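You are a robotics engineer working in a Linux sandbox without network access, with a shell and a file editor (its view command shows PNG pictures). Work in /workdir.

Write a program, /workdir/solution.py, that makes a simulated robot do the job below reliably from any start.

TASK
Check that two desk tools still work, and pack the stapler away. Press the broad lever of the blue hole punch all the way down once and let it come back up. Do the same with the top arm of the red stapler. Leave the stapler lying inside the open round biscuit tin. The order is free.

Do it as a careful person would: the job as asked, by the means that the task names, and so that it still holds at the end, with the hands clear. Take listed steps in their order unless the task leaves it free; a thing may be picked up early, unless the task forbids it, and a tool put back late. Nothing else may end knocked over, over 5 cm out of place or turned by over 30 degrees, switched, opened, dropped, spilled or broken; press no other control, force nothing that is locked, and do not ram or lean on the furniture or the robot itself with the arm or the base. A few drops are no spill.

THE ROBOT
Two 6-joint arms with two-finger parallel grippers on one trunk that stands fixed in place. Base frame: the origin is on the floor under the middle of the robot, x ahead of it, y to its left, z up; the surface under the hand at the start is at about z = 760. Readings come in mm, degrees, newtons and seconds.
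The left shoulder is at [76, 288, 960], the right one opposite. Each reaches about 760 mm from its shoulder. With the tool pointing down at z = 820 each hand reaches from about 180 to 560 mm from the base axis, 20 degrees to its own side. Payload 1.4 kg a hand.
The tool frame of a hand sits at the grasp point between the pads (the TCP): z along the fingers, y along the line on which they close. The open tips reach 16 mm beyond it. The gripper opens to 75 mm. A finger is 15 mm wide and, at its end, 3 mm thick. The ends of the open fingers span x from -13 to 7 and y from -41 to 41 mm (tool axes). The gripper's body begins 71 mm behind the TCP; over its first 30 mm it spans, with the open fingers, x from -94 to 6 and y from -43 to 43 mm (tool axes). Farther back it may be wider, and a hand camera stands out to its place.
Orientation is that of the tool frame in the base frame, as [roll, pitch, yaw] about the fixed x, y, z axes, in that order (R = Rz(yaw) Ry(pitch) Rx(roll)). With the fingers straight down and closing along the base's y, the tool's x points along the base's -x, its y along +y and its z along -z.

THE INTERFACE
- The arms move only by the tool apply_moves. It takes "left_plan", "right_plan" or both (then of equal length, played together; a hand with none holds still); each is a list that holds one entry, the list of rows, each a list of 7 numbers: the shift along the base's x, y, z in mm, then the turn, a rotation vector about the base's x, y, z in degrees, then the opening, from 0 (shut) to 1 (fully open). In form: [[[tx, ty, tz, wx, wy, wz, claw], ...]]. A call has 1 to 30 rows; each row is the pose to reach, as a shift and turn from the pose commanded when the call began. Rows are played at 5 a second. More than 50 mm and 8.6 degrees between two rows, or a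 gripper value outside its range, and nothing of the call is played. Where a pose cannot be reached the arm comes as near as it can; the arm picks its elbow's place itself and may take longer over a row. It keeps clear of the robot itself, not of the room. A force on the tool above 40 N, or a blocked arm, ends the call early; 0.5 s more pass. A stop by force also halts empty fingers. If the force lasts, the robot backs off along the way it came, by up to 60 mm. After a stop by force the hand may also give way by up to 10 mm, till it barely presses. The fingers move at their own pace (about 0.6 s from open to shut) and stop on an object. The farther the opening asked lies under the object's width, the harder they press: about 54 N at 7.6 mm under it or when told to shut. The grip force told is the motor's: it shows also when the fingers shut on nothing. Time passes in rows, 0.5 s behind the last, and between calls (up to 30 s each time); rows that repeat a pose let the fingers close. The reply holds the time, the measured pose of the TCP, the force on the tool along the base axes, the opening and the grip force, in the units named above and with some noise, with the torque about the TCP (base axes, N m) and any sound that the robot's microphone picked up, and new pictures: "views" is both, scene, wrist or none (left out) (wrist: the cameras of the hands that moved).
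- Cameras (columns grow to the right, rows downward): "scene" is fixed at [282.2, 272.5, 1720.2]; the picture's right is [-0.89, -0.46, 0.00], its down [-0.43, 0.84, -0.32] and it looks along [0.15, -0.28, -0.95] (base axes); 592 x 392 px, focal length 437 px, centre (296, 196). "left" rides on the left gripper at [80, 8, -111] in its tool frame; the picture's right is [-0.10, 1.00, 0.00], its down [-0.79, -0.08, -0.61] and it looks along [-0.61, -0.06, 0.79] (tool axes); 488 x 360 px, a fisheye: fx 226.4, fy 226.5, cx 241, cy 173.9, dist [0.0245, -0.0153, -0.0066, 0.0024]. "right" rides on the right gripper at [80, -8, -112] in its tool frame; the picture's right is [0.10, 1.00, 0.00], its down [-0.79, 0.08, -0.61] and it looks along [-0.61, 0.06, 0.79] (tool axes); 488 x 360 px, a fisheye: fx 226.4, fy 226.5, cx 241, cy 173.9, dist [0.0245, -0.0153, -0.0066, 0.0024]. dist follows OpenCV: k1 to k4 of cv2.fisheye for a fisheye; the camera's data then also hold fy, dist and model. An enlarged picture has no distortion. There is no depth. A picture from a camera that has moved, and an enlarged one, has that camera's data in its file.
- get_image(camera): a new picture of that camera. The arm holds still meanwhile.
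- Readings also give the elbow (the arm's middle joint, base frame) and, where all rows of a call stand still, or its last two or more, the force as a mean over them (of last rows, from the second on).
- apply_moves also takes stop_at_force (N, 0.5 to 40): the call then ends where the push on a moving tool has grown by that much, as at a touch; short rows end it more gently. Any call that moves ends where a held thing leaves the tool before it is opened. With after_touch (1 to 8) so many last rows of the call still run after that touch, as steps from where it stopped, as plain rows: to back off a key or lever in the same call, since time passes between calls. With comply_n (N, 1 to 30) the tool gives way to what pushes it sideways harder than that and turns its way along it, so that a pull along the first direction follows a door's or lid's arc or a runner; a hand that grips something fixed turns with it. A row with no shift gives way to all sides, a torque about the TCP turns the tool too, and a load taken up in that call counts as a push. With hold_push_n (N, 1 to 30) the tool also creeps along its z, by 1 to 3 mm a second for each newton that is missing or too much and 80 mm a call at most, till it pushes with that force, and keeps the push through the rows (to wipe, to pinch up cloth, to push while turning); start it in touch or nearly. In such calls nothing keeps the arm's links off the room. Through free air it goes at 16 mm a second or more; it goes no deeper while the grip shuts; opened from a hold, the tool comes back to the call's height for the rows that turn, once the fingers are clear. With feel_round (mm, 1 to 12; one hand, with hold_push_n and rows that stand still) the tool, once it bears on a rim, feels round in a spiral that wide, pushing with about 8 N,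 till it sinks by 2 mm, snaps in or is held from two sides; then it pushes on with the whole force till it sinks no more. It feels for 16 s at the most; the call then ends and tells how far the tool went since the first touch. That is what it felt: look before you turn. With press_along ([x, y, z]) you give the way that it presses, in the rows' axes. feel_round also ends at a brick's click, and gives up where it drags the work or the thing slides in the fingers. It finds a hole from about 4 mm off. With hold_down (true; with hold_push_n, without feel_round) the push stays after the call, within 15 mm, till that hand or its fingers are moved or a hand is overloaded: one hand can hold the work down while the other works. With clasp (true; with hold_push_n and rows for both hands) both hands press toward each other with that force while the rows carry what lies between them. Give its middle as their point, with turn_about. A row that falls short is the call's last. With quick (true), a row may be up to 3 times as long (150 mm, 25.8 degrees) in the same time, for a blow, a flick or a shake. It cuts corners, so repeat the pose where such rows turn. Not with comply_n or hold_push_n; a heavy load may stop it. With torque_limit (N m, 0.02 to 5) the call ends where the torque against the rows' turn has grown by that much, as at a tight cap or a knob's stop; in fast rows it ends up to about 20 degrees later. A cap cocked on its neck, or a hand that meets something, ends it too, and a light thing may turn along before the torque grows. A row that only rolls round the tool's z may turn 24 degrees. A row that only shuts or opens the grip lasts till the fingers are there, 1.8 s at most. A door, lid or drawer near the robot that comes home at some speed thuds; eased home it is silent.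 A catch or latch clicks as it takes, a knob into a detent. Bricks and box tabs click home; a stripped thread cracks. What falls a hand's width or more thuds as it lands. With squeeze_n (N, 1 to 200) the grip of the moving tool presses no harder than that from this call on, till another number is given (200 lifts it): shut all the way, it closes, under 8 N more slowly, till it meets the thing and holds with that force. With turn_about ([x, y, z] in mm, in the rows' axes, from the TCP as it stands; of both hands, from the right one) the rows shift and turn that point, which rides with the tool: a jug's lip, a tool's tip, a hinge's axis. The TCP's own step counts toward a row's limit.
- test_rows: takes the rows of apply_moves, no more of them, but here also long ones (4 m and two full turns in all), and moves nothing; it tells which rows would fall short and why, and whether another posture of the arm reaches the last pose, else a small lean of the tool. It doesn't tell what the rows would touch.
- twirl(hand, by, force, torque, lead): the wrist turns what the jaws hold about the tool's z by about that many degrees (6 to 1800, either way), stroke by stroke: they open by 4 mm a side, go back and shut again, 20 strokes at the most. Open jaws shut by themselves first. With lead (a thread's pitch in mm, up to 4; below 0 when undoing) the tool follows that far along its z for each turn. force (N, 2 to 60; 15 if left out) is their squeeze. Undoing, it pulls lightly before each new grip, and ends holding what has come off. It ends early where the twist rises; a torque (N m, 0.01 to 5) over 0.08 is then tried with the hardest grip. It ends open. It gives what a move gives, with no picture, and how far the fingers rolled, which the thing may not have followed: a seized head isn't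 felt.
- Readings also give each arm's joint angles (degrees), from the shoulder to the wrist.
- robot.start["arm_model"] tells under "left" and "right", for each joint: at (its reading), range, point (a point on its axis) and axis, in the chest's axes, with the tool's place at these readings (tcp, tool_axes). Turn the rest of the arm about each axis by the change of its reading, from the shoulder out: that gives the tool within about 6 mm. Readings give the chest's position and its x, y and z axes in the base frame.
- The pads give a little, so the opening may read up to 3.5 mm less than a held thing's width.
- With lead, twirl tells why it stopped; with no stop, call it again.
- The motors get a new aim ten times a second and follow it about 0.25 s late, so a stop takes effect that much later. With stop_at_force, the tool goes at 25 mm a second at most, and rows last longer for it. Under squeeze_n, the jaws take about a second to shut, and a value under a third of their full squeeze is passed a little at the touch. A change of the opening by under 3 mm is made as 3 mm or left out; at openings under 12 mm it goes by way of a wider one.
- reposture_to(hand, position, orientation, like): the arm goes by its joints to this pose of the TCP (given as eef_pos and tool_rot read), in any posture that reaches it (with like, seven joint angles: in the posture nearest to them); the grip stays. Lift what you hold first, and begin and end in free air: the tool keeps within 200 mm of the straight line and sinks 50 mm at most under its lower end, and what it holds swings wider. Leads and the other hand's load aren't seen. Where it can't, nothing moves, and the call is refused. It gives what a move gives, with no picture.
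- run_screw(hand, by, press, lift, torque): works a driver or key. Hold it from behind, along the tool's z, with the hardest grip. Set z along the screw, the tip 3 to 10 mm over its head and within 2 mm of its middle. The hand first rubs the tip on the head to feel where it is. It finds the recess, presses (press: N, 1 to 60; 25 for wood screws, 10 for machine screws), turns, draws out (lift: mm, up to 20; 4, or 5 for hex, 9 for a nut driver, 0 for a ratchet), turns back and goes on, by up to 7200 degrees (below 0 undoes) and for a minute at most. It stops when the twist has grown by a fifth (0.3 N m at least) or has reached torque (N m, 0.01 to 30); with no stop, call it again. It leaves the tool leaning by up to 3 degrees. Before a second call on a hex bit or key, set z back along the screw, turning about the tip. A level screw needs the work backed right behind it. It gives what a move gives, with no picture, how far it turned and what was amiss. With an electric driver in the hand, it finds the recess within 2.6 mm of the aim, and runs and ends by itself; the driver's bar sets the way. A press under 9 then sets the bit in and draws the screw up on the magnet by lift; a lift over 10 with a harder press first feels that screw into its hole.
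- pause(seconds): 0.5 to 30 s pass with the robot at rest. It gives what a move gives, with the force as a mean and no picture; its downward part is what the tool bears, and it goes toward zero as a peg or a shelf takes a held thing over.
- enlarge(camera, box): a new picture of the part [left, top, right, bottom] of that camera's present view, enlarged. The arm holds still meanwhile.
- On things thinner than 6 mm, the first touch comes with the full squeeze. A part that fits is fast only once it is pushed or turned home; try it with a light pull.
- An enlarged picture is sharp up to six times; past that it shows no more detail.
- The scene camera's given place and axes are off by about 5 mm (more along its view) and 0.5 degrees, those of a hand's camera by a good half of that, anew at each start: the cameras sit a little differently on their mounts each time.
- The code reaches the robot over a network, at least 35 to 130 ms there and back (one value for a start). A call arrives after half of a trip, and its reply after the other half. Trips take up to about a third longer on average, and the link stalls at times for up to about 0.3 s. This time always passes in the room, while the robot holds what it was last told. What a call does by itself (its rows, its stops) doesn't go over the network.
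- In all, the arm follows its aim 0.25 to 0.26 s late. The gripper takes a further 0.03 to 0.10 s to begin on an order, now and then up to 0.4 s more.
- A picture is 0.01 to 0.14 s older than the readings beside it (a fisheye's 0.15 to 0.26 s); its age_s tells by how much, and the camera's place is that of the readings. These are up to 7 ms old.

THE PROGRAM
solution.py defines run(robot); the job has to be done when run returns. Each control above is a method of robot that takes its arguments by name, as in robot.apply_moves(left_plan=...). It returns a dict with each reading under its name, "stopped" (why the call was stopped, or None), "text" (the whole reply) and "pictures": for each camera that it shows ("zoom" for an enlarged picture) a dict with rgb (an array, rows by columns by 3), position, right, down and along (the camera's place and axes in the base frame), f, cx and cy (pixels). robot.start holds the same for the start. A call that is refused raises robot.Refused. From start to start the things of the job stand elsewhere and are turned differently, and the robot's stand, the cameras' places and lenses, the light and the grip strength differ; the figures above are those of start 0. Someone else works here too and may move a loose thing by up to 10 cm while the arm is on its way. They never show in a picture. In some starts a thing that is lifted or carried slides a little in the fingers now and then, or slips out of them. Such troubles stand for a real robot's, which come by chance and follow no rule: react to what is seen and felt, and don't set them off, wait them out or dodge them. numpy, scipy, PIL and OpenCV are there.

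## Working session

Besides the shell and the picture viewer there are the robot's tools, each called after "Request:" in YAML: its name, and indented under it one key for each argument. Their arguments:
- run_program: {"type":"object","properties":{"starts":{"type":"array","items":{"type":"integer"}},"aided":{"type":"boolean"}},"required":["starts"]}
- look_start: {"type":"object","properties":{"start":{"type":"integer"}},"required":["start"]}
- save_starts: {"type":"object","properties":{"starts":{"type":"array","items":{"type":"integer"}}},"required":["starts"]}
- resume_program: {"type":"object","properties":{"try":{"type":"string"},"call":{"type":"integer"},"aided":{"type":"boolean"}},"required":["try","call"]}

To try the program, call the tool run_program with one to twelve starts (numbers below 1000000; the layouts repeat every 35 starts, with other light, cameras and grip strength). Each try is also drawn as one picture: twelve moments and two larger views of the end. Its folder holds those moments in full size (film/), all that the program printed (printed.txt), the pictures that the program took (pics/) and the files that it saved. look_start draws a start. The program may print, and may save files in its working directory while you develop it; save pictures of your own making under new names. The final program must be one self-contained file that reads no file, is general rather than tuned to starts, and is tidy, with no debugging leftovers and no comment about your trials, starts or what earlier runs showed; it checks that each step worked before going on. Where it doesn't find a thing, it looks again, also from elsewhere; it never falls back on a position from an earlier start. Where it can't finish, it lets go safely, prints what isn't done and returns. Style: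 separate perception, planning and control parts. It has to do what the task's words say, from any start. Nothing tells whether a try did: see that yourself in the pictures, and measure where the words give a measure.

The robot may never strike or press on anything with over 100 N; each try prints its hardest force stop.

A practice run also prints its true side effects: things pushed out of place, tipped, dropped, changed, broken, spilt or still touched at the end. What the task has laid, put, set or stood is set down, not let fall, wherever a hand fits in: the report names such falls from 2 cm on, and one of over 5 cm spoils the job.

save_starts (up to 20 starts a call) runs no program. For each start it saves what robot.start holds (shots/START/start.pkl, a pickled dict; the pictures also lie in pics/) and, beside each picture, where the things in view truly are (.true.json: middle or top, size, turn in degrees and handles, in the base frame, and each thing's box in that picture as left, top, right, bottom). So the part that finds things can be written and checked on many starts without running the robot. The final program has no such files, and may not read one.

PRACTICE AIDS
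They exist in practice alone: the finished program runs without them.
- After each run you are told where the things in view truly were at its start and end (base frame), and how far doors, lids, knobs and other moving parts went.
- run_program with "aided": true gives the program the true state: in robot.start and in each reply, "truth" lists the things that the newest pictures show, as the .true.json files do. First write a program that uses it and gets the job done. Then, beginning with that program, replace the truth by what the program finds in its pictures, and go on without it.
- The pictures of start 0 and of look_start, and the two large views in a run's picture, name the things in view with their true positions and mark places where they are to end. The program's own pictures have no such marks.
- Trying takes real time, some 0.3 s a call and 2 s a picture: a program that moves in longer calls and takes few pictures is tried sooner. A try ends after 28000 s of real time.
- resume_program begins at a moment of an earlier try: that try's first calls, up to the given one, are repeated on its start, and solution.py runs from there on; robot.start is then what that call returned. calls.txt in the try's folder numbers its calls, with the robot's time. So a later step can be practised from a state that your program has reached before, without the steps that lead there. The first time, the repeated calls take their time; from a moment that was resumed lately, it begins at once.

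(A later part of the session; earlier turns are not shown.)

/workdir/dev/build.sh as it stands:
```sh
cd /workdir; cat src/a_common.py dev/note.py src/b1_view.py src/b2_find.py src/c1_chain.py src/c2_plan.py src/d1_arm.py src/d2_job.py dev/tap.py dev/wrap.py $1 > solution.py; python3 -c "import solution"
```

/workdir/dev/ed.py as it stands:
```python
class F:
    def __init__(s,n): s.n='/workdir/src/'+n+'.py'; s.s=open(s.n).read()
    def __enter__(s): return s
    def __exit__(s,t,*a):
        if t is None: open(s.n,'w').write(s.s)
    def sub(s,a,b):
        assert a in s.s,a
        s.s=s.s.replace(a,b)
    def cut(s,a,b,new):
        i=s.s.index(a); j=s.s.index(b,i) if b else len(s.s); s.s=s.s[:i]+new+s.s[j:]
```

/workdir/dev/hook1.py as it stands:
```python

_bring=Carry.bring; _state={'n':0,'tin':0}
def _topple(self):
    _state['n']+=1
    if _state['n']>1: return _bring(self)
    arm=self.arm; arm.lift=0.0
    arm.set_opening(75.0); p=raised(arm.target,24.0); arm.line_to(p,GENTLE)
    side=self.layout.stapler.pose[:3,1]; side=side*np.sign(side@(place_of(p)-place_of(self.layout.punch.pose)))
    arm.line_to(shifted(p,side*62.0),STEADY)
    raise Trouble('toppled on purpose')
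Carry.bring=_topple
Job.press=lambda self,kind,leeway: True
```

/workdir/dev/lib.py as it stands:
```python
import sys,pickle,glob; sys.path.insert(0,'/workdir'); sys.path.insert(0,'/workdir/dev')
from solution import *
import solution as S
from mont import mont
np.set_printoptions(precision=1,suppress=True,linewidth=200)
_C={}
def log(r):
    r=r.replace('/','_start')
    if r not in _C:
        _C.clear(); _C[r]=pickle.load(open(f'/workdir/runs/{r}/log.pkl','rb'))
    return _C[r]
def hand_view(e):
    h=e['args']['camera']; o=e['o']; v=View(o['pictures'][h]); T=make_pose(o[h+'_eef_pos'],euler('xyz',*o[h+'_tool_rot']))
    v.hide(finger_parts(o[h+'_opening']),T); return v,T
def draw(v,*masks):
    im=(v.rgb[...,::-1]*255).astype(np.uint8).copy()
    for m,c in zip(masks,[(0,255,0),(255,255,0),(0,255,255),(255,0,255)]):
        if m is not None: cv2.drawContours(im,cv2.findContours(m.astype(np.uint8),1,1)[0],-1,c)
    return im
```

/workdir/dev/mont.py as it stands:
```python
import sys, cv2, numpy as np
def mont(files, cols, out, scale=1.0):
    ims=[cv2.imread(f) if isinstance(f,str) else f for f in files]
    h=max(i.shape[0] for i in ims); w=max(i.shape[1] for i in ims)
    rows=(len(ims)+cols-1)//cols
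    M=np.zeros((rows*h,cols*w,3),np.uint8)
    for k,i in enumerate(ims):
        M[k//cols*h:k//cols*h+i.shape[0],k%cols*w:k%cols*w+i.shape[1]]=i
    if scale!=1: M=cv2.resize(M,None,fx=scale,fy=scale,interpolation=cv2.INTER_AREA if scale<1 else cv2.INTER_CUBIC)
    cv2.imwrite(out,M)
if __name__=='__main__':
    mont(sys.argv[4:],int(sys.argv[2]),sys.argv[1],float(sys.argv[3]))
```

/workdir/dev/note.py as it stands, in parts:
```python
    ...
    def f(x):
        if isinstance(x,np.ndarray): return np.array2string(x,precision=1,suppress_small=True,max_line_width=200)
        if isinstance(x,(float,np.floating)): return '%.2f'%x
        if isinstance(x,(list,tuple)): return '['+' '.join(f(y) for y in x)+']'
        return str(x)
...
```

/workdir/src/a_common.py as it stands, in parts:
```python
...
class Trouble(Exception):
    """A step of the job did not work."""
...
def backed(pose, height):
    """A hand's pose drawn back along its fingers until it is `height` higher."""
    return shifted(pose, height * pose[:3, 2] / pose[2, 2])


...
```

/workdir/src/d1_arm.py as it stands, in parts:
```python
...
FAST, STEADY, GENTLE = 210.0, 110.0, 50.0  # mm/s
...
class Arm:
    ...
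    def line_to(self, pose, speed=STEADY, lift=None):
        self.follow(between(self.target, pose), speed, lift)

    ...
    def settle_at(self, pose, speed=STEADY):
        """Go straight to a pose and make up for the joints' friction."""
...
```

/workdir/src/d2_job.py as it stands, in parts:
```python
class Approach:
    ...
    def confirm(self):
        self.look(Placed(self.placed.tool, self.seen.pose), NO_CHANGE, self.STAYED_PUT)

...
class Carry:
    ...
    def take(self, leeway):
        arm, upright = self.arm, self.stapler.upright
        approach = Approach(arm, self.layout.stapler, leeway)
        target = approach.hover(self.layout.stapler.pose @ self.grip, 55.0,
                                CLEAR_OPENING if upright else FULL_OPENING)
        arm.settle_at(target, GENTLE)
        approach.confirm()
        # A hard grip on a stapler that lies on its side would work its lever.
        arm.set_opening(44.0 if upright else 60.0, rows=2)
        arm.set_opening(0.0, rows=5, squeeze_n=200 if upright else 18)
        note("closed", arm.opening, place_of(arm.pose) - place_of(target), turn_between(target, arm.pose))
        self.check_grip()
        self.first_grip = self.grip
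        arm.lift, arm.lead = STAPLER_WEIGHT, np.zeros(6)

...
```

Request:
run_program:
  starts: [46,70,71]
  aided: true

```text
start 46: the program ran to its end; ended at 192 s after 137 calls; force stops 0; side effects: none; picture: runs/016_start46/film.png
truly, at the start (base frame, mm): hole punch lever middle [430.0, -50.0, 818.0], turned to -0.0 degrees (shut 0.0, open 16.0); stapler arm middle [411.0, -281.0, 801.0], turned to -0.0 degrees (shut 0.0, open 9.0); stapler middle [412.0, -282.0, 776.0], turned 113.0 degrees; biscuit tin middle [427.0, 151.0, 802.0], turned -174.0 degrees; lid middle [420.0, 430.0, 777.0], turned -90.0 degrees; hole punch middle [440.0, -50.0, 779.0], turned -90.0 degrees; glue pot middle [655.0, 335.0, 783.0], turned -90.0 degrees; grey board middle [645.0, -205.0, 761.0], turned -4.0 degrees; bone folder middle [654.0, 152.0, 763.0], turned -78.0 degrees; sponge middle [665.0, 480.0, 775.0]; eraser middle [630.0, -40.0, 766.0], turned -65.0 degrees; iron weight middle [778.0, -338.0, 799.0], turned -90.0 degrees; foil sheet middle [774.0, 315.0, 761.0], its own corners [[726.0, 390.0, 761.0], [723.0, 241.0, 760.0], [823.0, 239.0, 760.0], [825.0, 389.0, 761.0]], 100% lying open; ruler middle [630.0, -610.0, 761.0], turned -88.0 degrees; pencil middle [685.0, -25.0, 764.0], turned -96.0 degrees; cotton rag middle [646.0, 624.0, 770.0], its own corners [[684.0, 668.0, 761.0], [737.0, 605.0, 761.0], [581.0, 543.0, 761.0], [607.0, 651.0, 765.0]], 64% lying open
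truly, at the end (base frame, mm): hole punch lever middle [430.0, -50.0, 818.0], turned to -0.0 degrees (shut 0.0, open 16.0); stapler arm middle [432.0, 162.0, 805.0], turned to -0.0 degrees (shut 0.0, open 9.0); stapler middle [431.0, 161.0, 780.0], turned 50.0 degrees; biscuit tin middle [427.0, 151.0, 802.0], turned -174.0 degrees; lid middle [420.0, 430.0, 777.0], turned -90.0 degrees; ruler middle [630.0, -610.0, 761.0], turned -88.0 degrees; sponge middle [665.0, 480.0, 775.0]; cotton rag middle [646.0, 624.0, 770.0], its own corners [[684.0, 668.0, 761.0], [737.0, 605.0, 761.0], [581.0, 543.0, 761.0], [607.0, 651.0, 765.0]], 64% lying open
truly, parts that move: hole punch lever turns from 0 (shut) to 16 (open) degrees: -0 at the start, -0 to -0 on the way, -0 at the end; stapler arm turns from 0 (shut) to 9 (open) degrees: -0 at the start, -0 to 8.8 on the way, -0 at the end
Setback: something is in the right hand's way.
Setback: the right arm stopped: stopped in row 13 (right hand): the held thing left the tool; the commanded pose is now the measured one.
Done.

start 70: the program ran to its end; ended at 207 s after 158 calls; force stops 0; side effects: none; picture: runs/016_start70/film.png
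truly, at the start (base frame, mm): hole punch lever middle [530.0, 0.0, 818.0], turned to -0.0 degrees (shut 0.0, open 16.0); stapler arm middle [505.0, -152.0, 801.0], turned to -0.0 degrees (shut 0.0, open 9.0); stapler middle [506.0, -151.0, 776.0], turned -153.0 degrees; biscuit tin middle [499.0, 232.0, 802.0], turned 10.0 degrees; lid middle [520.0, 480.0, 777.0], turned -90.0 degrees; hole punch middle [540.0, 0.0, 779.0], turned -90.0 degrees; glue pot middle [755.0, 385.0, 783.0], turned -90.0 degrees; bone folder middle [754.0, 202.0, 763.0], turned -78.0 degrees; grey board middle [745.0, -155.0, 761.0], turned -4.0 degrees; ruler middle [730.0, -560.0, 761.0], turned -88.0 degrees; sponge middle [765.0, 530.0, 775.0]
truly, at the end (base frame, mm): hole punch lever middle [530.0, 0.0, 818.0], turned to -0.0 degrees (shut 0.0, open 16.0); stapler arm middle [506.0, 232.0, 805.0], turned to -0.0 degrees (shut 0.0, open 9.0); stapler middle [505.0, 233.0, 780.0], turned -11.0 degrees; biscuit tin middle [499.0, 232.0, 802.0], turned 10.0 degrees; lid middle [520.0, 480.0, 777.0], turned -90.0 degrees
truly, parts that move: hole punch lever turns from 0 (shut) to 16 (open) degrees: -0 at the start, -0 to -0 on the way, -0 at the end; stapler arm turns from 0 (shut) to 9 (open) degrees: -0 at the start, -0 to 2 on the way, -0 at the end
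Setback: on purpose, inside the tin.
Done.

start 71: the program ran to its end; ended at 166 s after 126 calls; force stops 0; side effects: none; picture: runs/016_start71/film.png
truly, at the start (base frame, mm): hole punch lever middle [430.0, -50.0, 818.0], turned to -0.0 degrees (shut 0.0, open 16.0); stapler arm middle [375.0, -278.0, 801.0], turned to -0.0 degrees (shut 0.0, open 9.0); stapler middle [376.0, -279.0, 776.0], turned 121.0 degrees; biscuit tin middle [396.0, 162.0, 802.0], turned 49.0 degrees; lid middle [420.0, 430.0, 777.0], turned -90.0 degrees; hole punch middle [440.0, -50.0, 779.0], turned -90.0 degrees; glue pot middle [655.0, 335.0, 783.0], turned -90.0 degrees
truly, at the end (base frame, mm): hole punch lever middle [430.0, -50.0, 818.0], turned to -0.0 degrees (shut 0.0, open 16.0); stapler arm middle [396.0, 163.0, 805.0], turned to -0.0 degrees (shut 0.0, open 9.0); stapler middle [397.0, 164.0, 780.0], turned -131.0 degrees; biscuit tin middle [396.0, 162.0, 802.0], turned 49.0 degrees; lid middle [420.0, 430.0, 777.0], turned -90.0 degrees; ruler middle [630.0, -610.0, 761.0], turned -88.0 degrees; sponge middle [665.0, 480.0, 775.0]; cotton rag middle [646.0, 624.0, 770.0], its own corners [[684.0, 668.0, 761.0], [737.0, 604.0, 761.0], [581.0, 543.0, 761.0], [607.0, 651.0, 765.0]], 64% lying open; glue pot middle [655.0, 335.0, 783.0], turned -90.0 degrees
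truly, parts that move: hole punch lever turns from 0 (shut) to 16 (open) degrees: -0 at the start, -0 to -0 on the way, -0 at the end; stapler arm turns from 0 (shut) to 9 (open) degrees: -0 at the start, -0 to 0.6 on the way, -0 at the end
Setback: on purpose, inside the tin.
Done.
```

```bash
cd /workdir && grep -v "locate" runs/016_start46/notes.txt | cut -c1-200
```

```text
  5 survey [[ 433.6  -48.2 -179.7] [ 406.8 -277.6  -66.6] [418.  151.2   0. ]] True
  5 options [[14.31 left True] [16.66 left False] [20.32 left False] [2.36 right True] [5.81 right False] [4.36 right False]]
  5 plan right [ 0.  0. 34.] [ 32.7   0.  -46.7] [418.  151.2 764. ] 50.00 True
  9 sight stapler [ 8.9  2.6  7.2 -0.7 -0.6 -0.1] 0.53
 10   miss [ 3.6 -1.9  0.4] [0. 0. 0. 0. 0. 0.]
 11   miss [-1.4 -0.5 -0.7] [-0.2  0.3 -0.4 -0.1  0.5 -0.1]
 13 sight stapler [ 8.1  0.9  8.4 -0.  -1.  -0.2] 0.52
 14   miss [-3.1 -1.   2.7] [-0.2  0.3 -0.4 -0.1  0.5 -0.1]
 15   miss [-1.8  0.7  0.4] [-0.3 -0.5  0.2 -0.   0.2 -0.1]
 16   miss [  1.8  -9.2 -24.3] [-0.3 -0.5  0.2 -0.   0.2 -0.1]
 17   miss [  1.7  -6.7 -18.7] [-1.4  2.4  1.3 -2.5  0.4  0.2]
 18    [call 18 t=25.7] None [heard: thud]
 18   miss [  1.8  -6.2 -17. ] [-2.1  2.5  1.8 -2.5  0.9  0.9]
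 18 SETBACK something is in the right hand's way
 25 survey [[ 433.6  -48.1 -179.7] [ 457.  -261.   -90.7] [418.  151.2   0. ]] True
 25 options [[34.30 left True] [36.64 left False] [40.30 left False] [2.44 right True] [5.81 right False] [4.36 right False]]
 25 plan right [ 0.  0. 34.] [-32.7   0.  -46.7] [418.  151.2 764. ] -130.00 True
 29 sight stapler [ 3.1 -5.8  4.1 -0.3 -1.9  1.2] 0.45
 30   miss [-2.3  2.8 -4. ] [0. 0. 0. 0. 0. 0.]
 31   miss [0.6 1.1 0.3] [ 0.1  0.2  0.5 -0.3 -0.3 -0.2]
 33 sight stapler [ 4.1 -5.9  4.8 -0.3 -1.6  1.3] 0.44
 34   miss [ 2.4 -0.2  1.5] [ 0.1  0.2  0.5 -0.3 -0.3 -0.2]
 35   miss [0.6 0.3 0.3] [ 0.1  0.4 -0.1  0.1 -0.4 -0.2]
 36   miss [-2.5  2.  -2.3] [ 0.1  0.4 -0.1  0.1 -0.4 -0.2]
 37   miss [-0.4 -0.8  0.7] [ 0.3  0.5  0.2 -0.1 -0.5  0.1]
 39 sight stapler [-0.4  1.6  0.1 -0.6 -0.6  0.6] 0.97
 41 closed 35.20 [ 0.5  1.  -0.7] [ 0.1  0.  -0. ]
 43 sight stapler [-0.7  0.3 -4.5 -0.  -0.6  0.1] 0.36
 43 held [-2.   0.3 -4.1] 35.20 [[462.00 -266.00 776.00] 89.00 1 [760.00 792.00]]
 44   miss [1.3 0.3 5.3] [0. 0. 0. 0. 0. 0.]
 45   miss [ 1.4 -0.4  1.6] [ 0.2 -0.7 -0.   0.2  0.5  0. ]
 47 sight stapler [-0.8  0.2 -4.6 -0.1 -0.7  0.3] 0.38
 47 held [-2.   0.2 -4.2] 35.20 [[460.00 -264.00 795.00] 89.00 0 [779.00 812.00]]
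 48   miss [ 0.8 -1.5  1.1] [ 0.2 -0.7 -0.   0.2  0.5  0. ]
 50 sight stapler [-0.6  0.1 -5.1 -0.1 -0.4  0.3] 0.47
 50 held [-2.4  0.1 -4.5] 35.20 [[461.00 -263.00 907.00] 89.00 1 [890.00 924.00]]
 52   miss [ -3.1  -1.3 -17.4] [ 0.2 -0.7 -0.   0.2  0.5  0. ]
 53   miss [-0.6 -2.1 -6.2] [0.3 0.3 0.6 0.1 0.4 0.3]
 54   miss [ 0.6 -0.6 -0.9] [0.2 0.7 0.8 0.3 0.2 0.1]
 56 sight stapler [-0.4  0.5 -2.4 -0.  -1.3  0. ] 0.44
 56 held [-1.   0.5 -2.3] 35.20 [[428.00 138.00 899.00] 51.00 4 [878.00 920.00]]
 56 sight tin [ 1.8 11.7 15.2  1.  -2.  -0. ] 0.51
 57   miss [-0.5  0.9  1.3] [0.2 0.7 0.8 0.3 0.2 0.1]
 59 sight stapler [-0.5  0.5 -1.   0.1 -0.7 -0.3] 0.41
 59 held [-0.1  0.5 -1.1] 35.20 [[426.00 152.00 888.00] 51.00 4 [866.00 909.00]]
 59 sight tin [ 1.5 11.5 14.9  1.3 -2.  -0. ] 0.54
 60   miss [ 1.4  2.  13.5] [0.2 0.7 0.8 0.3 0.2 0.1]
 61   miss [0.1 0.1 7.3] [ 0.3 -0.3  0.6  0.3  0.3  0.2]
 62   miss [1.  0.7 1.8] [ 0.2 -0.9  0.6  0.4  0.2  0. ]
 64 sight stapler [-0.4  0.7 -0.7  0.  -0.4  0.2] 0.35
 64 held [-0.1  0.7 -0.8] 35.20 [[424.00 151.00 871.00] 51.00 5 [849.00 893.00]]
 64 sight tin [ 2.3 11.8 15.   1.  -1.4  0. ] 0.45
 65   miss [  0.1  -1.5 -11.1] [ 0.2 -0.9  0.6  0.4  0.2  0. ]
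 66   miss [-0.7  0.  -5.4] [ 0.1 -0.1  0.8 -0.  -0.  -0.1]
 67   miss [-0.  -0.6 -2.7] [ 0.1  0.7  0.1  0.5 -0.1 -0.1]
 69 sight stapler [ 1.5  0.7 -0.9 -0.3 -1.4  1. ] 0.41
 69 held [-1.7  0.7  0.2] 35.20 [[425.00 152.00 819.00] 51.00 4 [798.00 841.00]]
 69 TROUBLE in carry on purpose, inside the tin 35.20 [[425.00 152.00 819.00] 51.00 4 [798.00 841.00]]
 71   miss [-0.2 -1.2 -2.1] [ 0.1  0.7  0.1  0.5 -0.1 -0.1]
 74    [call 74 t=104.5] stopped in row 13 (right hand): the held thing left the tool; the commanded pose is now the measured one [stopped in row 13 (right hand): the held thing left the tool; the com
 74 SETBACK the right arm stopped: stopped in row 13 (right hand): the held thing left the tool; the commanded pose is now the measured one
 80 survey [[ 433.6  -48.1 -179.7] [ 462.  -264.6  -90.2] [417.9 151.1   0. ]] True
 80 options [[37.65 left True] [38.65 left False] [42.06 left False] [2.52 right True] [5.81 right False] [4.36 right False]]
 80 plan right [ 0.  0. 34.] [-32.7   0.  -46.7] [417.9 151.1 764. ] -130.00 True
 84 sight stapler [ 3.8 -5.7  3.9 -0.2 -1.6  1.2] 0.41
 85   miss [-1.9  2.  -3.7] [0. 0. 0. 0. 0. 0.]
 86   miss [ 0.2  0.9 -0.8] [ 0.1  0.2  0.5 -0.2 -0.3 -0.4]
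 88 sight stapler [ 4.  -5.8  4.5 -0.3 -1.6  1.2] 0.44
 89   miss [ 0.4  0.7 -0.2] [ 0.1  0.2  0.5 -0.2 -0.3 -0.4]
 90   miss [-0.5  3.  -2.1] [ 0.1  0.2  0.5 -0.2 -0.3 -0.4]
 91   miss [ 1.3 -0.8  0.5] [ 0.3  0.6  0.3 -0.3 -0.5  0.2]
 93 sight stapler [-1.2  1.4  0.4 -0.6 -0.5  1.1] 1.02
 95 closed 35.20 [-1.4  1.2 -2.5] [0.  0.2 0.3]
 97 sight stapler [  1.8  -0.7 -11.4  -0.2  -0.4   0. ] 0.26
 97 held [-8.1 -0.7 -8.3] 35.20 [[465.00 -269.00 776.00] 88.00 0 [760.00 792.00]]
 98   miss [-1.1  1.   4.6] [0. 0. 0. 0. 0. 0.]
 99   miss [ 0.8 -0.1  0.2] [ 0.2 -0.6 -0.1  0.6  0.2  0.2]
101 sight stapler [  2.3  -0.2 -11.3  -0.1  -0.3   0.1] 0.25
101 held [-8.4 -0.2 -8. ] 35.20 [[464.00 -263.00 794.00] 88.00 0 [777.00 810.00]]
102   miss [ 2.4 -1.5  3.1] [ 0.2 -0.6 -0.1  0.6  0.2  0.2]
103   miss [ 0.7 -0.5 -2.1] [ 0.1 -0.6 -0.7  0.8  0.4 -0. ]
105 sight stapler [  2.1  -0.1 -10.8  -0.2  -0.1   0.2] 0.26
105 held [-8.  -0.1 -7.6] 35.20 [[465.00 -262.00 908.00] 88.00 1 [891.00 924.00]]
107   miss [ -3.1  -0.9 -18.8] [ 0.1 -0.6 -0.7  0.8  0.4 -0. ]
108   miss [-1.1  0.5 -5.6] [ 0.2  0.7 -0.3  0.9  0.3  0.2]
109   miss [ 0.1  0.5 -0.3] [ 0.3  1.4 -0.8  1.3  0.2  0.3]
111 sight stapler [  2.9  -1.3 -13.6  -0.4  -0.3   0.6] 0.52
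111 held [-10.1  -1.3  -9.5] 35.20 [[432.00 143.00 901.00] 49.00 2 [883.00 920.00]]
111 sight tin [ 2.4 11.9 15.3  1.  -1.6 -0. ] 0.57
112   miss [ 0.4  0.  -1.2] [ 0.3  1.4 -0.8  1.3  0.2  0.3]
114 sight stapler [  2.6  -1.  -12.2  -0.4  -0.3   0.6] 0.43
114 held [-9.1 -1.  -8.5] 35.20 [[431.00 163.00 888.00] 49.00 2 [869.00 907.00]]
114 sight tin [ 1.7 12.3 15.4  1.1 -1.9 -0. ] 0.58
115   miss [ 0.5 -0.2  3.1] [ 0.3  1.4 -0.8  1.3  0.2  0.3]
117 sight stapler [ 1.6  0.3 -9.1 -0.1  0.2  0.4] 0.51
117 held [-6.5  0.3 -6.5] 35.20 [[430.00 162.00 869.00] 49.00 3 [849.00 889.00]]
117 sight tin [ 2.  11.7 14.6  1.4 -1.1 -0. ] 0.47
118   miss [ 3.7  0.4 13.7] [ 0.3  1.4 -0.8  1.3  0.2  0.3]
119   miss [1.2 0.4 6.4] [ 0.  -0.1  0.1  0.5 -0.   0. ]
120   miss [1.  0.6 3.8] [-0.1 -0.7  0.3  0.4 -0.4 -0.2]
122 sight stapler [  2.   -0.1 -11.5  -0.3  -0.1   0.8] 0.45
122 held [-8.2 -0.1 -8.3] 35.20 [[427.00 158.00 815.00] 49.00 2 [796.00 833.00]]
123   miss [ -2.6  -3.5 -21. ] [-0.2 -1.   0.4  0.3 -0.4 -0.2]
124   miss [-1.5 -2.  -6.4] [-0.1  0.6  0.4  0.1 -0.3 -0.2]
125   miss [0.4 0.3 2.6] [-0.1  1.2  0.1  0.7 -0.2 -0.2]
126   lower 11.37 8.37 1.60 [[431.00 161.00 782.00] 50.00 1 [764.00 800.00]]
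127   lower 8.37 8.07 2.90 [[431.00 162.00 781.00] 50.00 1 [764.00 799.00]]
128   lower 8.07 5.57 7.80 [[432.00 161.00 780.00] 50.00 0 [764.00 796.00]]
131 released [[431.00 161.00 780.00] 50.00 0 [764.00 796.00]]
137 survey [[ 433.6  -48.1 -179.8] [ 424.6  162.2 -129.5] [418.1 151.4   0. ]] True
```

View /workdir/runs/016_start46/film.png

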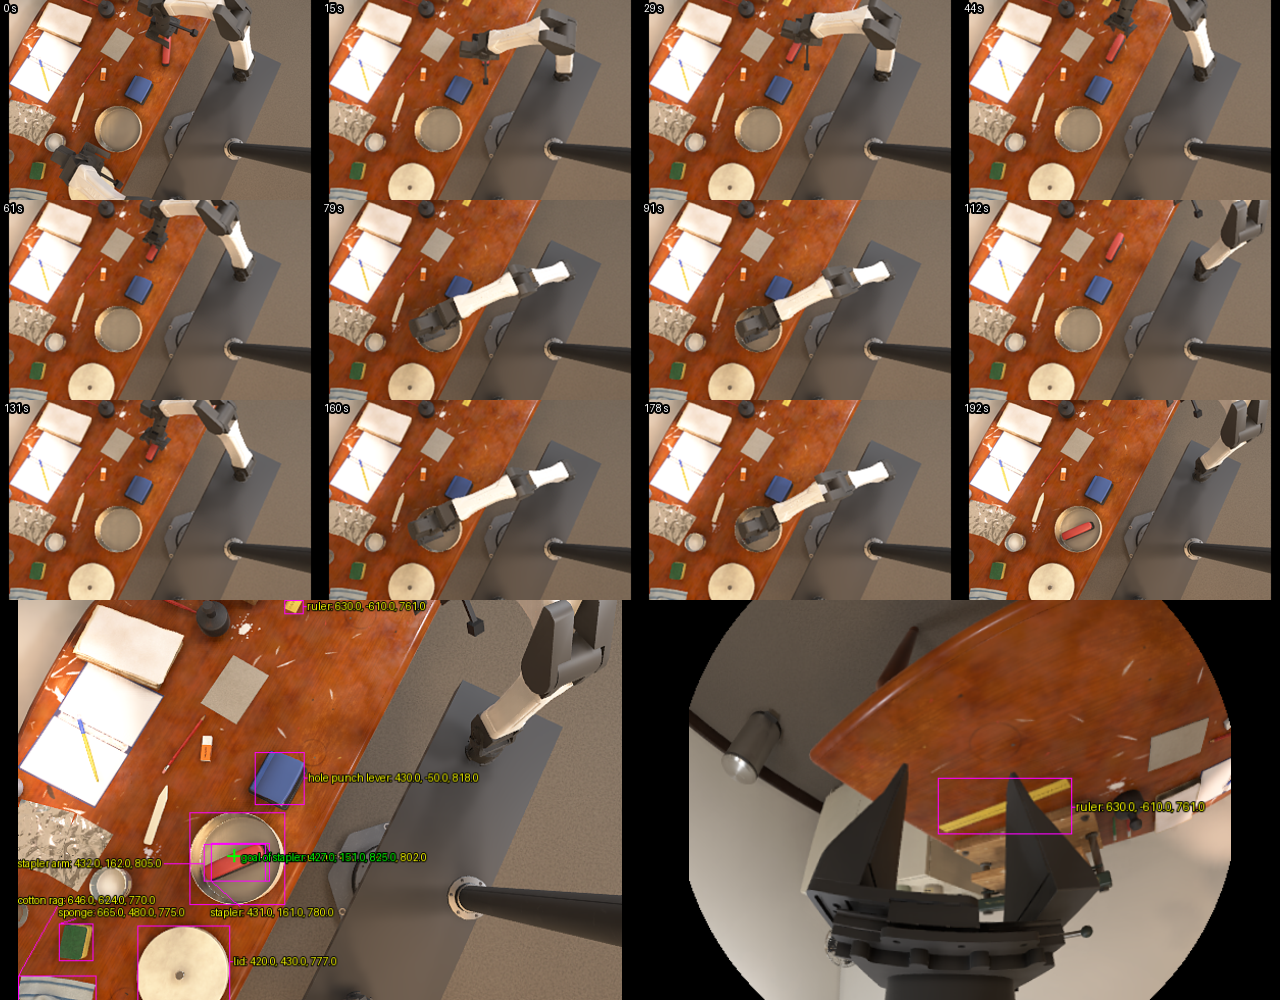

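```bash
cd /workdir/dev && cat t8.py; python3 t8.py 016/46 right 12 20; python3 t8.py 016/46 right 69 77; cat t14.py; python3 t14.py 015 016
```

```text
from lib import *
L=log(sys.argv[1]); h=sys.argv[2]; o=L[0]['o']; aim=make_pose(o[h+'_eef_pos'],euler('xyz',*o[h+'_tool_rot']))
st=pickle.load(open('/workdir/shots/%d/start.pkl'%(int(sys.argv[1].split('/')[1])%35%20),'rb')); ch=Chain(st['arm_model'][h],np.array(st['chest position']))
for i,e in enumerate(L):
    p=e['args'].get(h+'_plan')
    if p:
        r=np.array(p[0]); aim=turned(shifted(aim,r[-1,:3]),r[-1,3:6]); o=e['o']; P=make_pose(o[h+'_eef_pos'],euler('xyz',*o[h+'_tool_rot']))
        if int(sys.argv[3])<=i<=int(sys.argv[4]): print(i,o['t'],len(r),r[-1,:6],'aimq',ch.angles(aim)[:4],'dq',(ch.angles(P)-ch.angles(aim))[:5],'d',place_of(P)-place_of(aim),o[h+'_force'][2])
14 19.2 3 [-1.2 -2.4  1.2  0.6 -0.5 -0.1] aimq [19.9 19.2 98.4 59.1] dq [ 0.3  0.8 -0.3 -0.  -0.1] d [ 0.2  2.6 -3.1] -0.7
15 20.4 3 [-2.5 -0.8  2.1  0.3 -0.1 -0.1] aimq [19.8 18.4 99.  59.2] dq [ 0.2  0.9 -0.5 -0.1  0.1] d [ 1.4  1.7 -2.9] -0.6
16 22.8 9 [ 16.3 -35.8 -54.8  -0.    0.   -0. ] aimq [ 13.1  25.  104.3  42.5] dq [ 1.7 -3.1 -1.6  4.7 -0.5] d [-2.3 11.6 21.6] 15.3
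17 24.4 5 [ -5.2  -8.8 -19.7  -0.5   1.3  -1.4] aimq [ 12.   28.  105.4  40.1] dq [ 2.3 -5.5 -1.9  5.6 -1. ] d [ 3.1 17.9 35.7] 24.1
18 25.7 3 [-2.9 -6.2 -1.8 -0.4  0.1 -1.3] aimq [ 11.3  28.1 105.9  40.1] dq [ 2.8 -5.5 -2.2  5.2 -1.7] d [ 5.9 23.6 35.8] 24.3
19 27.3 5 [ 1.9 -3.5 48.5 -0.6 -0.1 -0.8] aimq [ 10.9  21.8 101.7  50.8] dq [ 0.1 -0.7  0.3 -0.5 -1.3] d [0.6 4.4 1.3] -0.4
20 28.9 5 [ 3.7  0.7 49.2 -0.   0.  -0. ] aimq [10.9 17.5 95.2 61.7] dq [-0.   0.6  0.7 -0.6 -1.1] d [-3.   2.4 -7.3] -2.3
70 93.5 4 [0. 0. 0. 0. 0. 0.] aimq [52.4 52.7 45.4 43.1] dq [-0.1  0.1  0.9  1.1  0.1] d [-4.3 -7.5 -9.4] -2.2
71 95.3 6 [-1.  -1.3 82.2  0.  -0.  -0. ] aimq [52.4 52.8 26.5 61.9] dq [-0.1  0.2  0.9  0.9  0.1] d [ -3.2  -5.5 -10. ] -1.9
72 100.3 22 [  46.5 -420.3   -4.4   -5.9   -0.9   38.3] aimq [-0.9 28.8 62.9 85.9] dq [ 0.2  1.7 -0.4 -0.1  1.5] d [  0.8  -2.9 -11.1] -0.6
73 101.3 2 [ -6.2 -12.2   1.2   1.5  -0.7   1.1] aimq [-3.3 27.7 64.6 87. ] dq [ 0.3  1.7 -0.4  0.2  1.3] d [ -0.   -1.8 -11. ] -1.0
74 104.5 15 [   2.3   -0.1 -123.5    0.     0.1   -0. ] aimq [-3.3 35.4 81.7 62.2] dq [ 0.2 -1.  -1.5  2.2  0.9] d [ 2.3 -1.1 12.2] 2.4
75 106.1 5 [-0.  0. 50.  0.  0.  0.] aimq [-3.3 31.2 76.2 71.9] dq [ 0.3  0.1 -1.2  1.9  0.9] d [-1.6 -0.4  3.7] -2.2
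76 107.7 5 [ 0.  0. 50.  0. -0.  0.] aimq [-3.3 28.8 68.3 82.3] dq [ 0.3  0.7 -2.3  2.1  0.9] d [ 1.1 -0.5  4.7] -1.7
77 112.1 19 [-176.2 -230.8   36.1   -4.3   20.6 -130.8] aimq [-40.2  -1.3  96.1  66.3] dq [ 0.6  1.7 -4.3  3.9  0.2] d [ 4.   0.3 10.5] 1.3
from lib import *
for r in sorted(sum([glob.glob('/workdir/runs/%s*'%a) for a in sys.argv[1:]],[])):
    L=log(r.split('/')[-1]); P=None
    for i,e in enumerate(L):
        if 'stapler' not in e['T']: continue
        t=e['T']['stapler']; c=np.r_[t['centre'],t['yaw']]; o=e['o']
        held=any(20<x['o'][h+'_opening']<50 and x['o'][h+'_grip_force']>10 for h in HANDS for x in L[max(0,i-1):i+1])
        if P is not None and not held and abs(c-P)[:2].max()>8:
            h=min(HANDS,key=lambda h:np.linalg.norm(o[h+'_eef_pos']-P[:3]))
            print(r[-11:],i,e['name'],L[i-1]['o']['t'],o['t'],'moved',c-P,'hand from',np.array(L[i-1]['o'][h+'_eef_pos'])-P[:3],'to',np.array(o[h+'_eef_pos'])-P[:3])
        P=c
015_start49 38 apply_moves 47.2 48.5 moved [  3. -32.   0.   0.] hand from [ 12.4 -41.3 105.5] to [  5.  -41.3  76.1]
015_start49 39 pause 48.5 49.5 moved [  5. -48.   0.  -1.] hand from [ 2.  -9.3 76.1] to [ 1.9 -9.3 76. ]
015_start53 46 pause 58.6 59.7 moved [-82.  12.   0. -37.] hand from [-6.6 44.3 68.6] to [-6.8 44.4 68.4]
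016_start46 16 apply_moves 20.4 22.8 moved [ 48.  23.   0. -25.] hand from [-11.6  40.4  81. ] to [ 1.1 14.5 50.7]
```

```bash
cd /workdir/dev && cat > t20.py <<'E'
from lib import *
import re
R=[]
for r in sorted(sum([glob.glob('/workdir/runs/%s*'%a) for a in sys.argv[1:]],[])):
    L=log(r.split('/')[-1])
    for l in open(r+'/notes.txt'):
        m=re.match(r'\s*(\d+)\s+miss \[([^\]]*)\]',l)
        if m:
            e=L[int(m[1])]; h='left' if 'left_plan' in e['args'] else 'right'; ms=np.array(m[2].split(),float); f=e['o'][h+'_force'][2]
            R.append((f,ms[2]))
            if f>5.5 or ms[2]<-20: print(r[-11:],m[1],ms,f)
R=np.array(R); print(len(R),np.percentile(R,[0,1,50,99,100],axis=0))
E
python3 t20.py 009 010 011 013 015 016
```

```text
010_start15 128 [ -2.7   3.2 -21.4] 2.1
010_start15 163 [ 0.9 -1.  -4.2] 5.6
010_start15 164 [ 0.9 -0.7 -4. ] 5.9
010_start15 165 [ 0.6 -0.7 -3.2] 6.6
013_start46 202 [ -0.1  -2.8 -11.9] 6.4
013_start46 210 [-2.8 -7.8  5.5] 10.0
013_start46 211 [-3.3 -7.6  3.9] 6.3
013_start46 212 [-3.5 -7.4  2.6] 5.9
016_start46 16 [  1.8  -9.2 -24.3] 15.3
016_start46 17 [  1.7  -6.7 -18.7] 24.1
016_start46 18 [  1.8  -6.2 -17. ] 24.3
016_start46 123 [ -2.6  -3.5 -21. ] -1.4
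1397 [[ -6.6 -24.3]
 [ -5.4 -17.7]
 [ -0.4  -0.9]
 [  3.1  11.6]
 [ 24.3  16.7]]
```

```bash
cd /workdir/dev && python3 - <<'E'
from ed import *
with F('d1_arm') as f:
    f.sub('''                return
            lag =''','''                return
            if miss[2] < -5.0 and self.upward_force > 10.0:
                raise Trouble(f"the {self.hand} hand has come down on something")
            lag =''')
with F('d2_job') as f:
    f.sub('''        arm.settle_at(target, GENTLE)
        approach.confirm()
''','''        arm.line_to(backed(target, 28.0 if upright else 24.0), GENTLE)
        approach.confirm()
        arm.settle_at(target, GENTLE)
        approach.confirm()
''')
    f.sub("28.0 if upright else 24.0","27.0")
E
sh build.sh dev/hook1.py
```

```text
(no output)
```

Request:
run_program:
  starts: [72,73,74,76]
  aided: true

```text
start 72: the program ran to its end; ended at 124 s after 98 calls; force stops 0; side effects: none; picture: runs/017_start72/film.png
truly, at the start (base frame, mm): hole punch lever middle [430.0, 0.0, 818.0], turned to -0.0 degrees (shut 0.0, open 16.0); stapler arm middle [444.0, -128.0, 801.0], turned to -0.0 degrees (shut 0.0, open 9.0); stapler middle [443.0, -128.0, 776.0], turned -8.0 degrees; biscuit tin middle [405.0, 223.0, 802.0], turned -63.0 degrees; lid middle [420.0, 480.0, 777.0], turned -90.0 degrees; glue pot middle [655.0, 385.0, 783.0], turned -90.0 degrees; bone folder middle [654.0, 202.0, 763.0], turned -78.0 degrees; grey board middle [645.0, -155.0, 761.0], turned -4.0 degrees; hole punch middle [440.0, 0.0, 779.0], turned -90.0 degrees; ruler middle [630.0, -560.0, 761.0], turned -88.0 degrees; sponge middle [665.0, 530.0, 775.0]; eraser middle [630.0, 10.0, 766.0], turned -65.0 degrees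; iron weight middle [778.0, -288.0, 799.0], turned -90.0 degrees; foil sheet middle [774.0, 365.0, 761.0], its own corners [[726.0, 440.0, 761.0], [723.0, 291.0, 760.0], [823.0, 289.0, 760.0], [825.0, 439.0, 761.0]], 100% lying open; pencil middle [685.0, 25.0, 764.0], turned -96.0 degrees
truly, at the end (base frame, mm): hole punch lever middle [430.0, 0.0, 818.0], turned to -0.0 degrees (shut 0.0, open 16.0); stapler arm middle [415.0, 209.0, 782.0], turned to -0.0 degrees (shut 0.0, open 9.0); stapler middle [418.0, 234.0, 783.0], turned -9.0 degrees; biscuit tin middle [405.0, 223.0, 802.0], turned -63.0 degrees; lid middle [420.0, 480.0, 777.0], turned -90.0 degrees; ruler middle [630.0, -560.0, 761.0], turned -88.0 degrees; sponge middle [665.0, 530.0, 775.0]; glue pot middle [655.0, 385.0, 783.0], turned -90.0 degrees; cotton rag middle [646.0, 674.0, 770.0], its own corners [[684.0, 718.0, 761.0], [737.0, 655.0, 761.0], [581.0, 593.0, 761.0], [607.0, 701.0, 765.0]], 64% lying open
truly, parts that move: hole punch lever turns from 0 (shut) to 16 (open) degrees: -0 at the start, -0 to -0 on the way, -0 at the end; stapler arm turns from 0 (shut) to 9 (open) degrees: -0 at the start, -0 to 0.9 on the way, -0 at the end
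Setback: toppled on purpose.
Setback: the stapler is not where it was.
Done.

start 73: the program ran to its end; ended at 194 s after 152 calls; force stops 0; side effects: none; picture: runs/017_start73/film.png
truly, at the start (base frame, mm): hole punch lever middle [480.0, -50.0, 818.0], turned to -0.0 degrees (shut 0.0, open 16.0); stapler arm middle [408.0, -239.0, 801.0], turned to -0.0 degrees (shut 0.0, open 9.0); stapler middle [407.0, -238.0, 776.0], turned -63.0 degrees; biscuit tin middle [448.0, 159.0, 802.0], turned -124.0 degrees; lid middle [470.0, 430.0, 777.0], turned -90.0 degrees; hole punch middle [490.0, -50.0, 779.0], turned -90.0 degrees; glue pot middle [705.0, 335.0, 783.0], turned -90.0 degrees; grey board middle [695.0, -205.0, 761.0], turned -4.0 degrees; bone folder middle [704.0, 152.0, 763.0], turned -78.0 degrees; sponge middle [715.0, 480.0, 775.0]; eraser middle [680.0, -40.0, 766.0], turned -65.0 degrees; ruler middle [680.0, -610.0, 761.0], turned -88.0 degrees; foil sheet middle [824.0, 315.0, 761.0], its own corners [[776.0, 390.0, 761.0], [773.0, 241.0, 760.0], [873.0, 239.0, 760.0], [875.0, 389.0, 761.0]], 100% lying open; iron weight middle [828.0, -338.0, 799.0], turned -90.0 degrees
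truly, at the end (base frame, mm): hole punch lever middle [480.0, -50.0, 818.0], turned to -0.0 degrees (shut 0.0, open 16.0); stapler arm middle [439.0, 185.0, 782.0], turned to -0.0 degrees (shut 0.0, open 9.0); stapler middle [459.0, 170.0, 783.0], turned -129.0 degrees; biscuit tin middle [448.0, 159.0, 802.0], turned -124.0 degrees; lid middle [470.0, 430.0, 777.0], turned -90.0 degrees
truly, parts that move: hole punch lever turns from 0 (shut) to 16 (open) degrees: -0 at the start, -0 to -0 on the way, -0 at the end; stapler arm turns from 0 (shut) to 9 (open) degrees: -0 at the start, -0 to 1.1 on the way, -0 at the end
Setback: the stapler is not where it was.
Setback: toppled on purpose.
Done.

start 74: the program ran to its end; ended at 286 s after 212 calls; force stops 0; side effects: stapler is still touched; stapler arm is still touched; picture: runs/017_start74/film.png
truly, at the start (base frame, mm): hole punch lever middle [430.0, 0.0, 818.0], turned to -0.0 degrees (shut 0.0, open 16.0); stapler arm middle [384.0, -142.0, 801.0], turned to -0.0 degrees (shut 0.0, open 9.0); stapler middle [385.0, -141.0, 776.0], turned -150.0 degrees; biscuit tin middle [475.0, 198.0, 802.0], turned 175.0 degrees; lid middle [420.0, 480.0, 777.0], turned -90.0 degrees; glue pot middle [655.0, 385.0, 783.0], turned -90.0 degrees; bone folder middle [654.0, 202.0, 763.0], turned -78.0 degrees; grey board middle [645.0, -155.0, 761.0], turned -4.0 degrees; hole punch middle [440.0, 0.0, 779.0], turned -90.0 degrees; sponge middle [665.0, 530.0, 775.0]; ruler middle [630.0, -560.0, 761.0], turned -88.0 degrees; eraser middle [630.0, 10.0, 766.0], turned -65.0 degrees; iron weight middle [778.0, -288.0, 799.0], turned -90.0 degrees; foil sheet middle [774.0, 365.0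, 761.0], its own corners [[726.0, 440.0, 761.0], [723.0, 291.0, 760.0], [823.0, 289.0, 760.0], [825.0, 439.0, 761.0]], 100% lying open; pencil middle [685.0, 25.0, 764.0], turned -96.0 degrees
truly, at the end (base frame, mm): hole punch lever middle [430.0, 0.0, 818.0], turned to -0.0 degrees (shut 0.0, open 16.0); stapler arm middle [305.0, 493.0, 937.0], turned to -0.0 degrees (shut 0.0, open 9.0); stapler middle [287.0, 511.0, 936.0], turned -132.0 degrees; biscuit tin middle [475.0, 198.0, 802.0], turned 175.0 degrees; lid middle [420.0, 480.0, 777.0], turned -90.0 degrees; ruler middle [630.0, -560.0, 761.0], turned -88.0 degrees; sponge middle [665.0, 530.0, 775.0]; glue pot middle [655.0, 385.0, 783.0], turned -90.0 degrees; cotton rag middle [646.0, 674.0, 770.0], its own corners [[684.0, 718.0, 761.0], [737.0, 655.0, 761.0], [581.0, 593.0, 761.0], [607.0, 701.0, 765.0]], 64% lying open
truly, parts that move: hole punch lever turns from 0 (shut) to 16 (open) degrees: -0 at the start, -0 to -0 on the way, -0 at the end; stapler arm turns from 0 (shut) to 9 (open) degrees: -0 at the start, -0 to 2.1 on the way, -0 at the end
Setback: toppled on purpose.
Setback: the left arm stopped: stopped in row 7 (left hand): the held thing left the tool; the commanded pose is now the measured one.
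Setback: the stapler is not where it was.
Setback: the hole punch, the stapler or the tin is nowhere to be seen.
Setback: the hole punch, the stapler or the tin is nowhere to be seen.
Setback: the hole punch, the stapler or the tin is nowhere to be seen.
Setback: the hole punch, the stapler or the tin is nowhere to be seen.
Not done: putting the stapler into the tin.

start 76: the program ran to its end; ended at 201 s after 165 calls; force stops 0; side effects: stapler on the floor; picture: runs/017_start76/film.png
truly, at the start (base frame, mm): hole punch lever middle [530.0, -100.0, 818.0], turned to -0.0 degrees (shut 0.0, open 16.0); stapler arm middle [445.0, -271.0, 801.0], turned to -0.0 degrees (shut 0.0, open 9.0); stapler middle [446.0, -270.0, 776.0], turned -112.0 degrees; biscuit tin middle [488.0, 132.0, 802.0], turned -69.0 degrees; lid middle [520.0, 380.0, 777.0], turned -90.0 degrees; hole punch middle [540.0, -100.0, 779.0], turned -90.0 degrees
truly, at the end (base frame, mm): hole punch lever middle [530.0, -100.0, 818.0], turned to -0.0 degrees (shut 0.0, open 16.0); stapler arm middle [429.0, -280.0, 18.0], turned to -0.0 degrees (shut 0.0, open 9.0); stapler middle [406.0, -288.0, 19.0], turned -68.0 degrees; biscuit tin middle [488.0, 132.0, 802.0], turned -69.0 degrees; lid middle [520.0, 380.0, 777.0], turned -90.0 degrees
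truly, parts that move: hole punch lever turns from 0 (shut) to 16 (open) degrees: -0 at the start, -0 to -0 on the way, -0 at the end; stapler arm turns from 0 (shut) to 9 (open) degrees: -0 at the start, -0 to -0 on the way, -0 at the end
Setback: toppled on purpose.
Setback: the hole punch, the stapler or the tin is nowhere to be seen.
Setback: the hole punch, the stapler or the tin is nowhere to be seen.
Setback: the hole punch, the stapler or the tin is nowhere to be seen.
Setback: the hole punch, the stapler or the tin is nowhere to be seen.
Setback: the hole punch, the stapler or the tin is nowhere to be seen.
Setback: the hole punch, the stapler or the tin is nowhere to be seen.
Not done: putting the stapler into the tin.
```

```bash
cd /workdir && grep -v "locate" runs/017_start74/notes.txt | cut -c1-170 | sed -n '25,110p'; grep -E "held|released|sight tin" runs/017_start72/notes.txt | cut -c1-150
```

```text
 46   miss [-2.6  0.3 -4.8] [0. 0. 0. 0. 0. 0.]
 47   miss [-0.3 -0.3  0. ] [-0.1  0.4  0.4 -0.4 -0.4 -0.2]
 49 sight stapler [ 1.6  3.1 -2.1 -2.1 -0.4 -0.5] 1.09
 51 closed 54.90 [ 0.5  0.2 -0.4] [-0.  -0.2 -0. ]
 53 sight stapler [ 1.2  3.7 -7.9  0.   0.6  0.3] 0.67
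 53 held [ 2.1 -3.7 -7.7] 54.70 [[411.00 -185.00 779.00] -146.00 91 [759.00 798.00]]
 53 carry 0.29 40.13 -94.58
 54   miss [4.4 0.1 4.6] [0. 0. 0. 0. 0. 0.]
 55   miss [1.3 0.9 0.7] [-0.2 -0.5 -0.2 -0.2 -0.3 -0.3]
 57 sight stapler [ 1.2  3.6 -7.5  0.   0.7  0.3] 0.64
 57 held [ 2.1 -3.6 -7.3] 54.50 [[412.00 -188.00 795.00] -146.00 92 [775.00 815.00]]
 59   miss [-3.9 -0.8 -1.8] [-0.2 -0.5 -0.2 -0.2 -0.3 -0.3]
 60   miss [-0.1 -0.5 -1.4] [ 0.2 -0.5  0.1  0.2  0.4  0.3]
 61   miss [-2.7 -1.9 -8.7] [ 0.2 -0.5  0.1  0.2  0.4  0.3]
 62   miss [-0.1 -0.  -0.2] [ 0.3  0.5  0.4 -0.4  0.7  0.4]
 63   lower 14.22 10.42 0.80 [[379.00 -155.00 780.00] 120.00 92 [759.00 801.00]]
 64   lower 10.42 8.72 4.10 [[379.00 -155.00 779.00] 121.00 92 [759.00 798.00]]
 65   lower 8.72 8.52 9.30 [[379.00 -155.00 779.00] 121.00 92 [759.00 798.00]]
 68 released [[380.00 -155.00 779.00] 122.00 91 [759.00 798.00]]
 73 survey [[437.7  -8.1 179.8] [ 366.7 -167.   -58.3] [472.1 190.1   0. ]] False
 73 options [[1.92 left True] [6.25 left False] [14.17 left False] [9.25 right True] [6.16 right False] [11.80 right False]]
 73 plan left [-15.  -0.  22.] [ 20.4   0.  -53.2] [472.1 190.1 764. ] -10.00 True
 77 sight stapler [ 2.6 18.5  2.6  0.9  2.3  1.5] 0.79
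 78   miss [-0.1  1.4 -5.8] [0. 0. 0. 0. 0. 0.]
 79   miss [ 0.8 -0.2  0.5] [ 0.2  0.7 -0.3  0.2  0.3  0. ]
 81 sight stapler [ 3.7 18.9  3.2  0.8  2.5  1.7] 0.91
 82   miss [ 0.9 -0.3  1.2] [ 0.2  0.7 -0.3  0.2  0.3  0. ]
 85 sight stapler [ 0.9 -0.8 -1.6 -0.5 -0.4 -0.6] 1.09
 86   miss [ 0.7 -2.1 -0.9] [ 0.2  0.7 -0.3  0.2  0.3  0. ]
 87   miss [-0.3  0.1  1.4] [ 0.1  0.8 -0.4 -0.2  0.2 -0.1]
 89 sight stapler [ 1.8 -2.5 -2.8 -1.4 -1.2 -0.7] 1.22
 91 closed 54.70 [-0.  -1.5 -1.8] [-0.2  0.3  0. ]
 93 sight stapler [ 1.   0.4  1.8  0.1 -0.7  2. ] 0.57
 93 held [ 0.3 -0.4  2. ] 54.70 [[380.00 -155.00 779.00] 121.00 91 [759.00 798.00]]
 94    [call 94 t=119.4] stopped in row 7 (left hand): the held thing left the tool; the commanded pose is now the measured one [stopped in row 7 (left hand): the held th
 94 TROUBLE in carry the left arm stopped: stopped in row 7 (left hand): the held thing left the tool; the commanded pose is now the measured one 41.80 [[376.00 -152.00 7
 96   miss [-0.9  1.9 -8.4] [0. 0. 0. 0. 0. 0.]
 97   miss [-1.1  1.7 -8.1] [ 0.1  0.6  0.2 -0.3  0.1  0.2]
 98   miss [-1.3  1.7 -7.7] [ 0.1  1.3  0.4 -0.6  0.2  0.3]
 99   lower 21.70 21.90 4.00 [[376.00 -152.00 779.00] 122.00 91 [759.00 798.00]]
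100   lower 21.90 21.30 8.30 [[376.00 -152.00 779.00] 122.00 91 [759.00 798.00]]
103 released [[375.00 -153.00 779.00] 121.00 91 [759.00 798.00]]
104 SETBACK the left arm stopped: stopped in row 7 (left hand): the held thing left the tool; the commanded pose is now the measured one
114 survey [[437.7  -8.2 179.9] [416.6 210.7 -13.1] [472.1 190.1   0. ]] True
114 options [[3.96 left True] [6.96 left False] [17.62 left False] [36.21 right True] [32.52 right False] [39.57 right False]]
114 plan left [15.  0. 36.] [  6.9   0.  -56.6] [472.1 190.1 764. ] -10.00 True
118 sight stapler [ 29.5 -44.3 -10.    1.6  -0.6   2.1] 2.04
118 SETBACK the stapler is not where it was
143 SETBACK the hole punch, the stapler or the tin is nowhere to be seen
166 SETBACK the hole punch, the stapler or the tin is nowhere to be seen
189 SETBACK the hole punch, the stapler or the tin is nowhere to be seen
212 SETBACK the hole punch, the stapler or the tin is nowhere to be seen
 24 held [ 2.   0.  -1.5] 33.80 [[443.00 -127.00 776.00] -8.00 1 [760.00 793.00]]
 63 held [ 1.1  3.1 -2.7] 55.40 [[402.00 -101.00 779.00] 0.00 92 [759.00 798.00]]
 67 held [ 1.2  2.8 -1.9] 55.40 [[400.00 -102.00 798.00] 2.00 92 [777.00 819.00]]
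 71 held [-3.1  1.9 -2.2] 55.40 [[400.00 -104.00 913.00] 2.00 87 [892.00 935.00]]
 76 held [-2.4  3.2 -3.3] 55.40 [[402.00 228.00 921.00] -8.00 90 [897.00 945.00]]
 76 sight tin [ 5.   1.2  4.9 -1.2 -0.5 -0. ] 0.68
 80 held [-2.9  3.3 -4.5] 55.40 [[414.00 232.00 894.00] -8.00 90 [871.00 918.00]]
 80 sight tin [ 6.7  4.   7.  -2.8  0.3 -0. ] 0.59
 83 held [-1.2  3.5 -4.8] 55.40 [[417.00 234.00 880.00] -8.00 90 [857.00 904.00]]
 83 sight tin [ 9.   0.7  5.5 -1.2  2.1 -0. ] 0.59
 86 held [-0.7  3.9 -5.5] 55.40 [[419.00 233.00 824.00] -8.00 90 [802.00 847.00]]
 93 released [[418.00 234.00 783.00] -9.00 91 [763.00 802.00]]
```

```bash
cd /workdir/dev && sh build.sh
```

```text
(no output)
```

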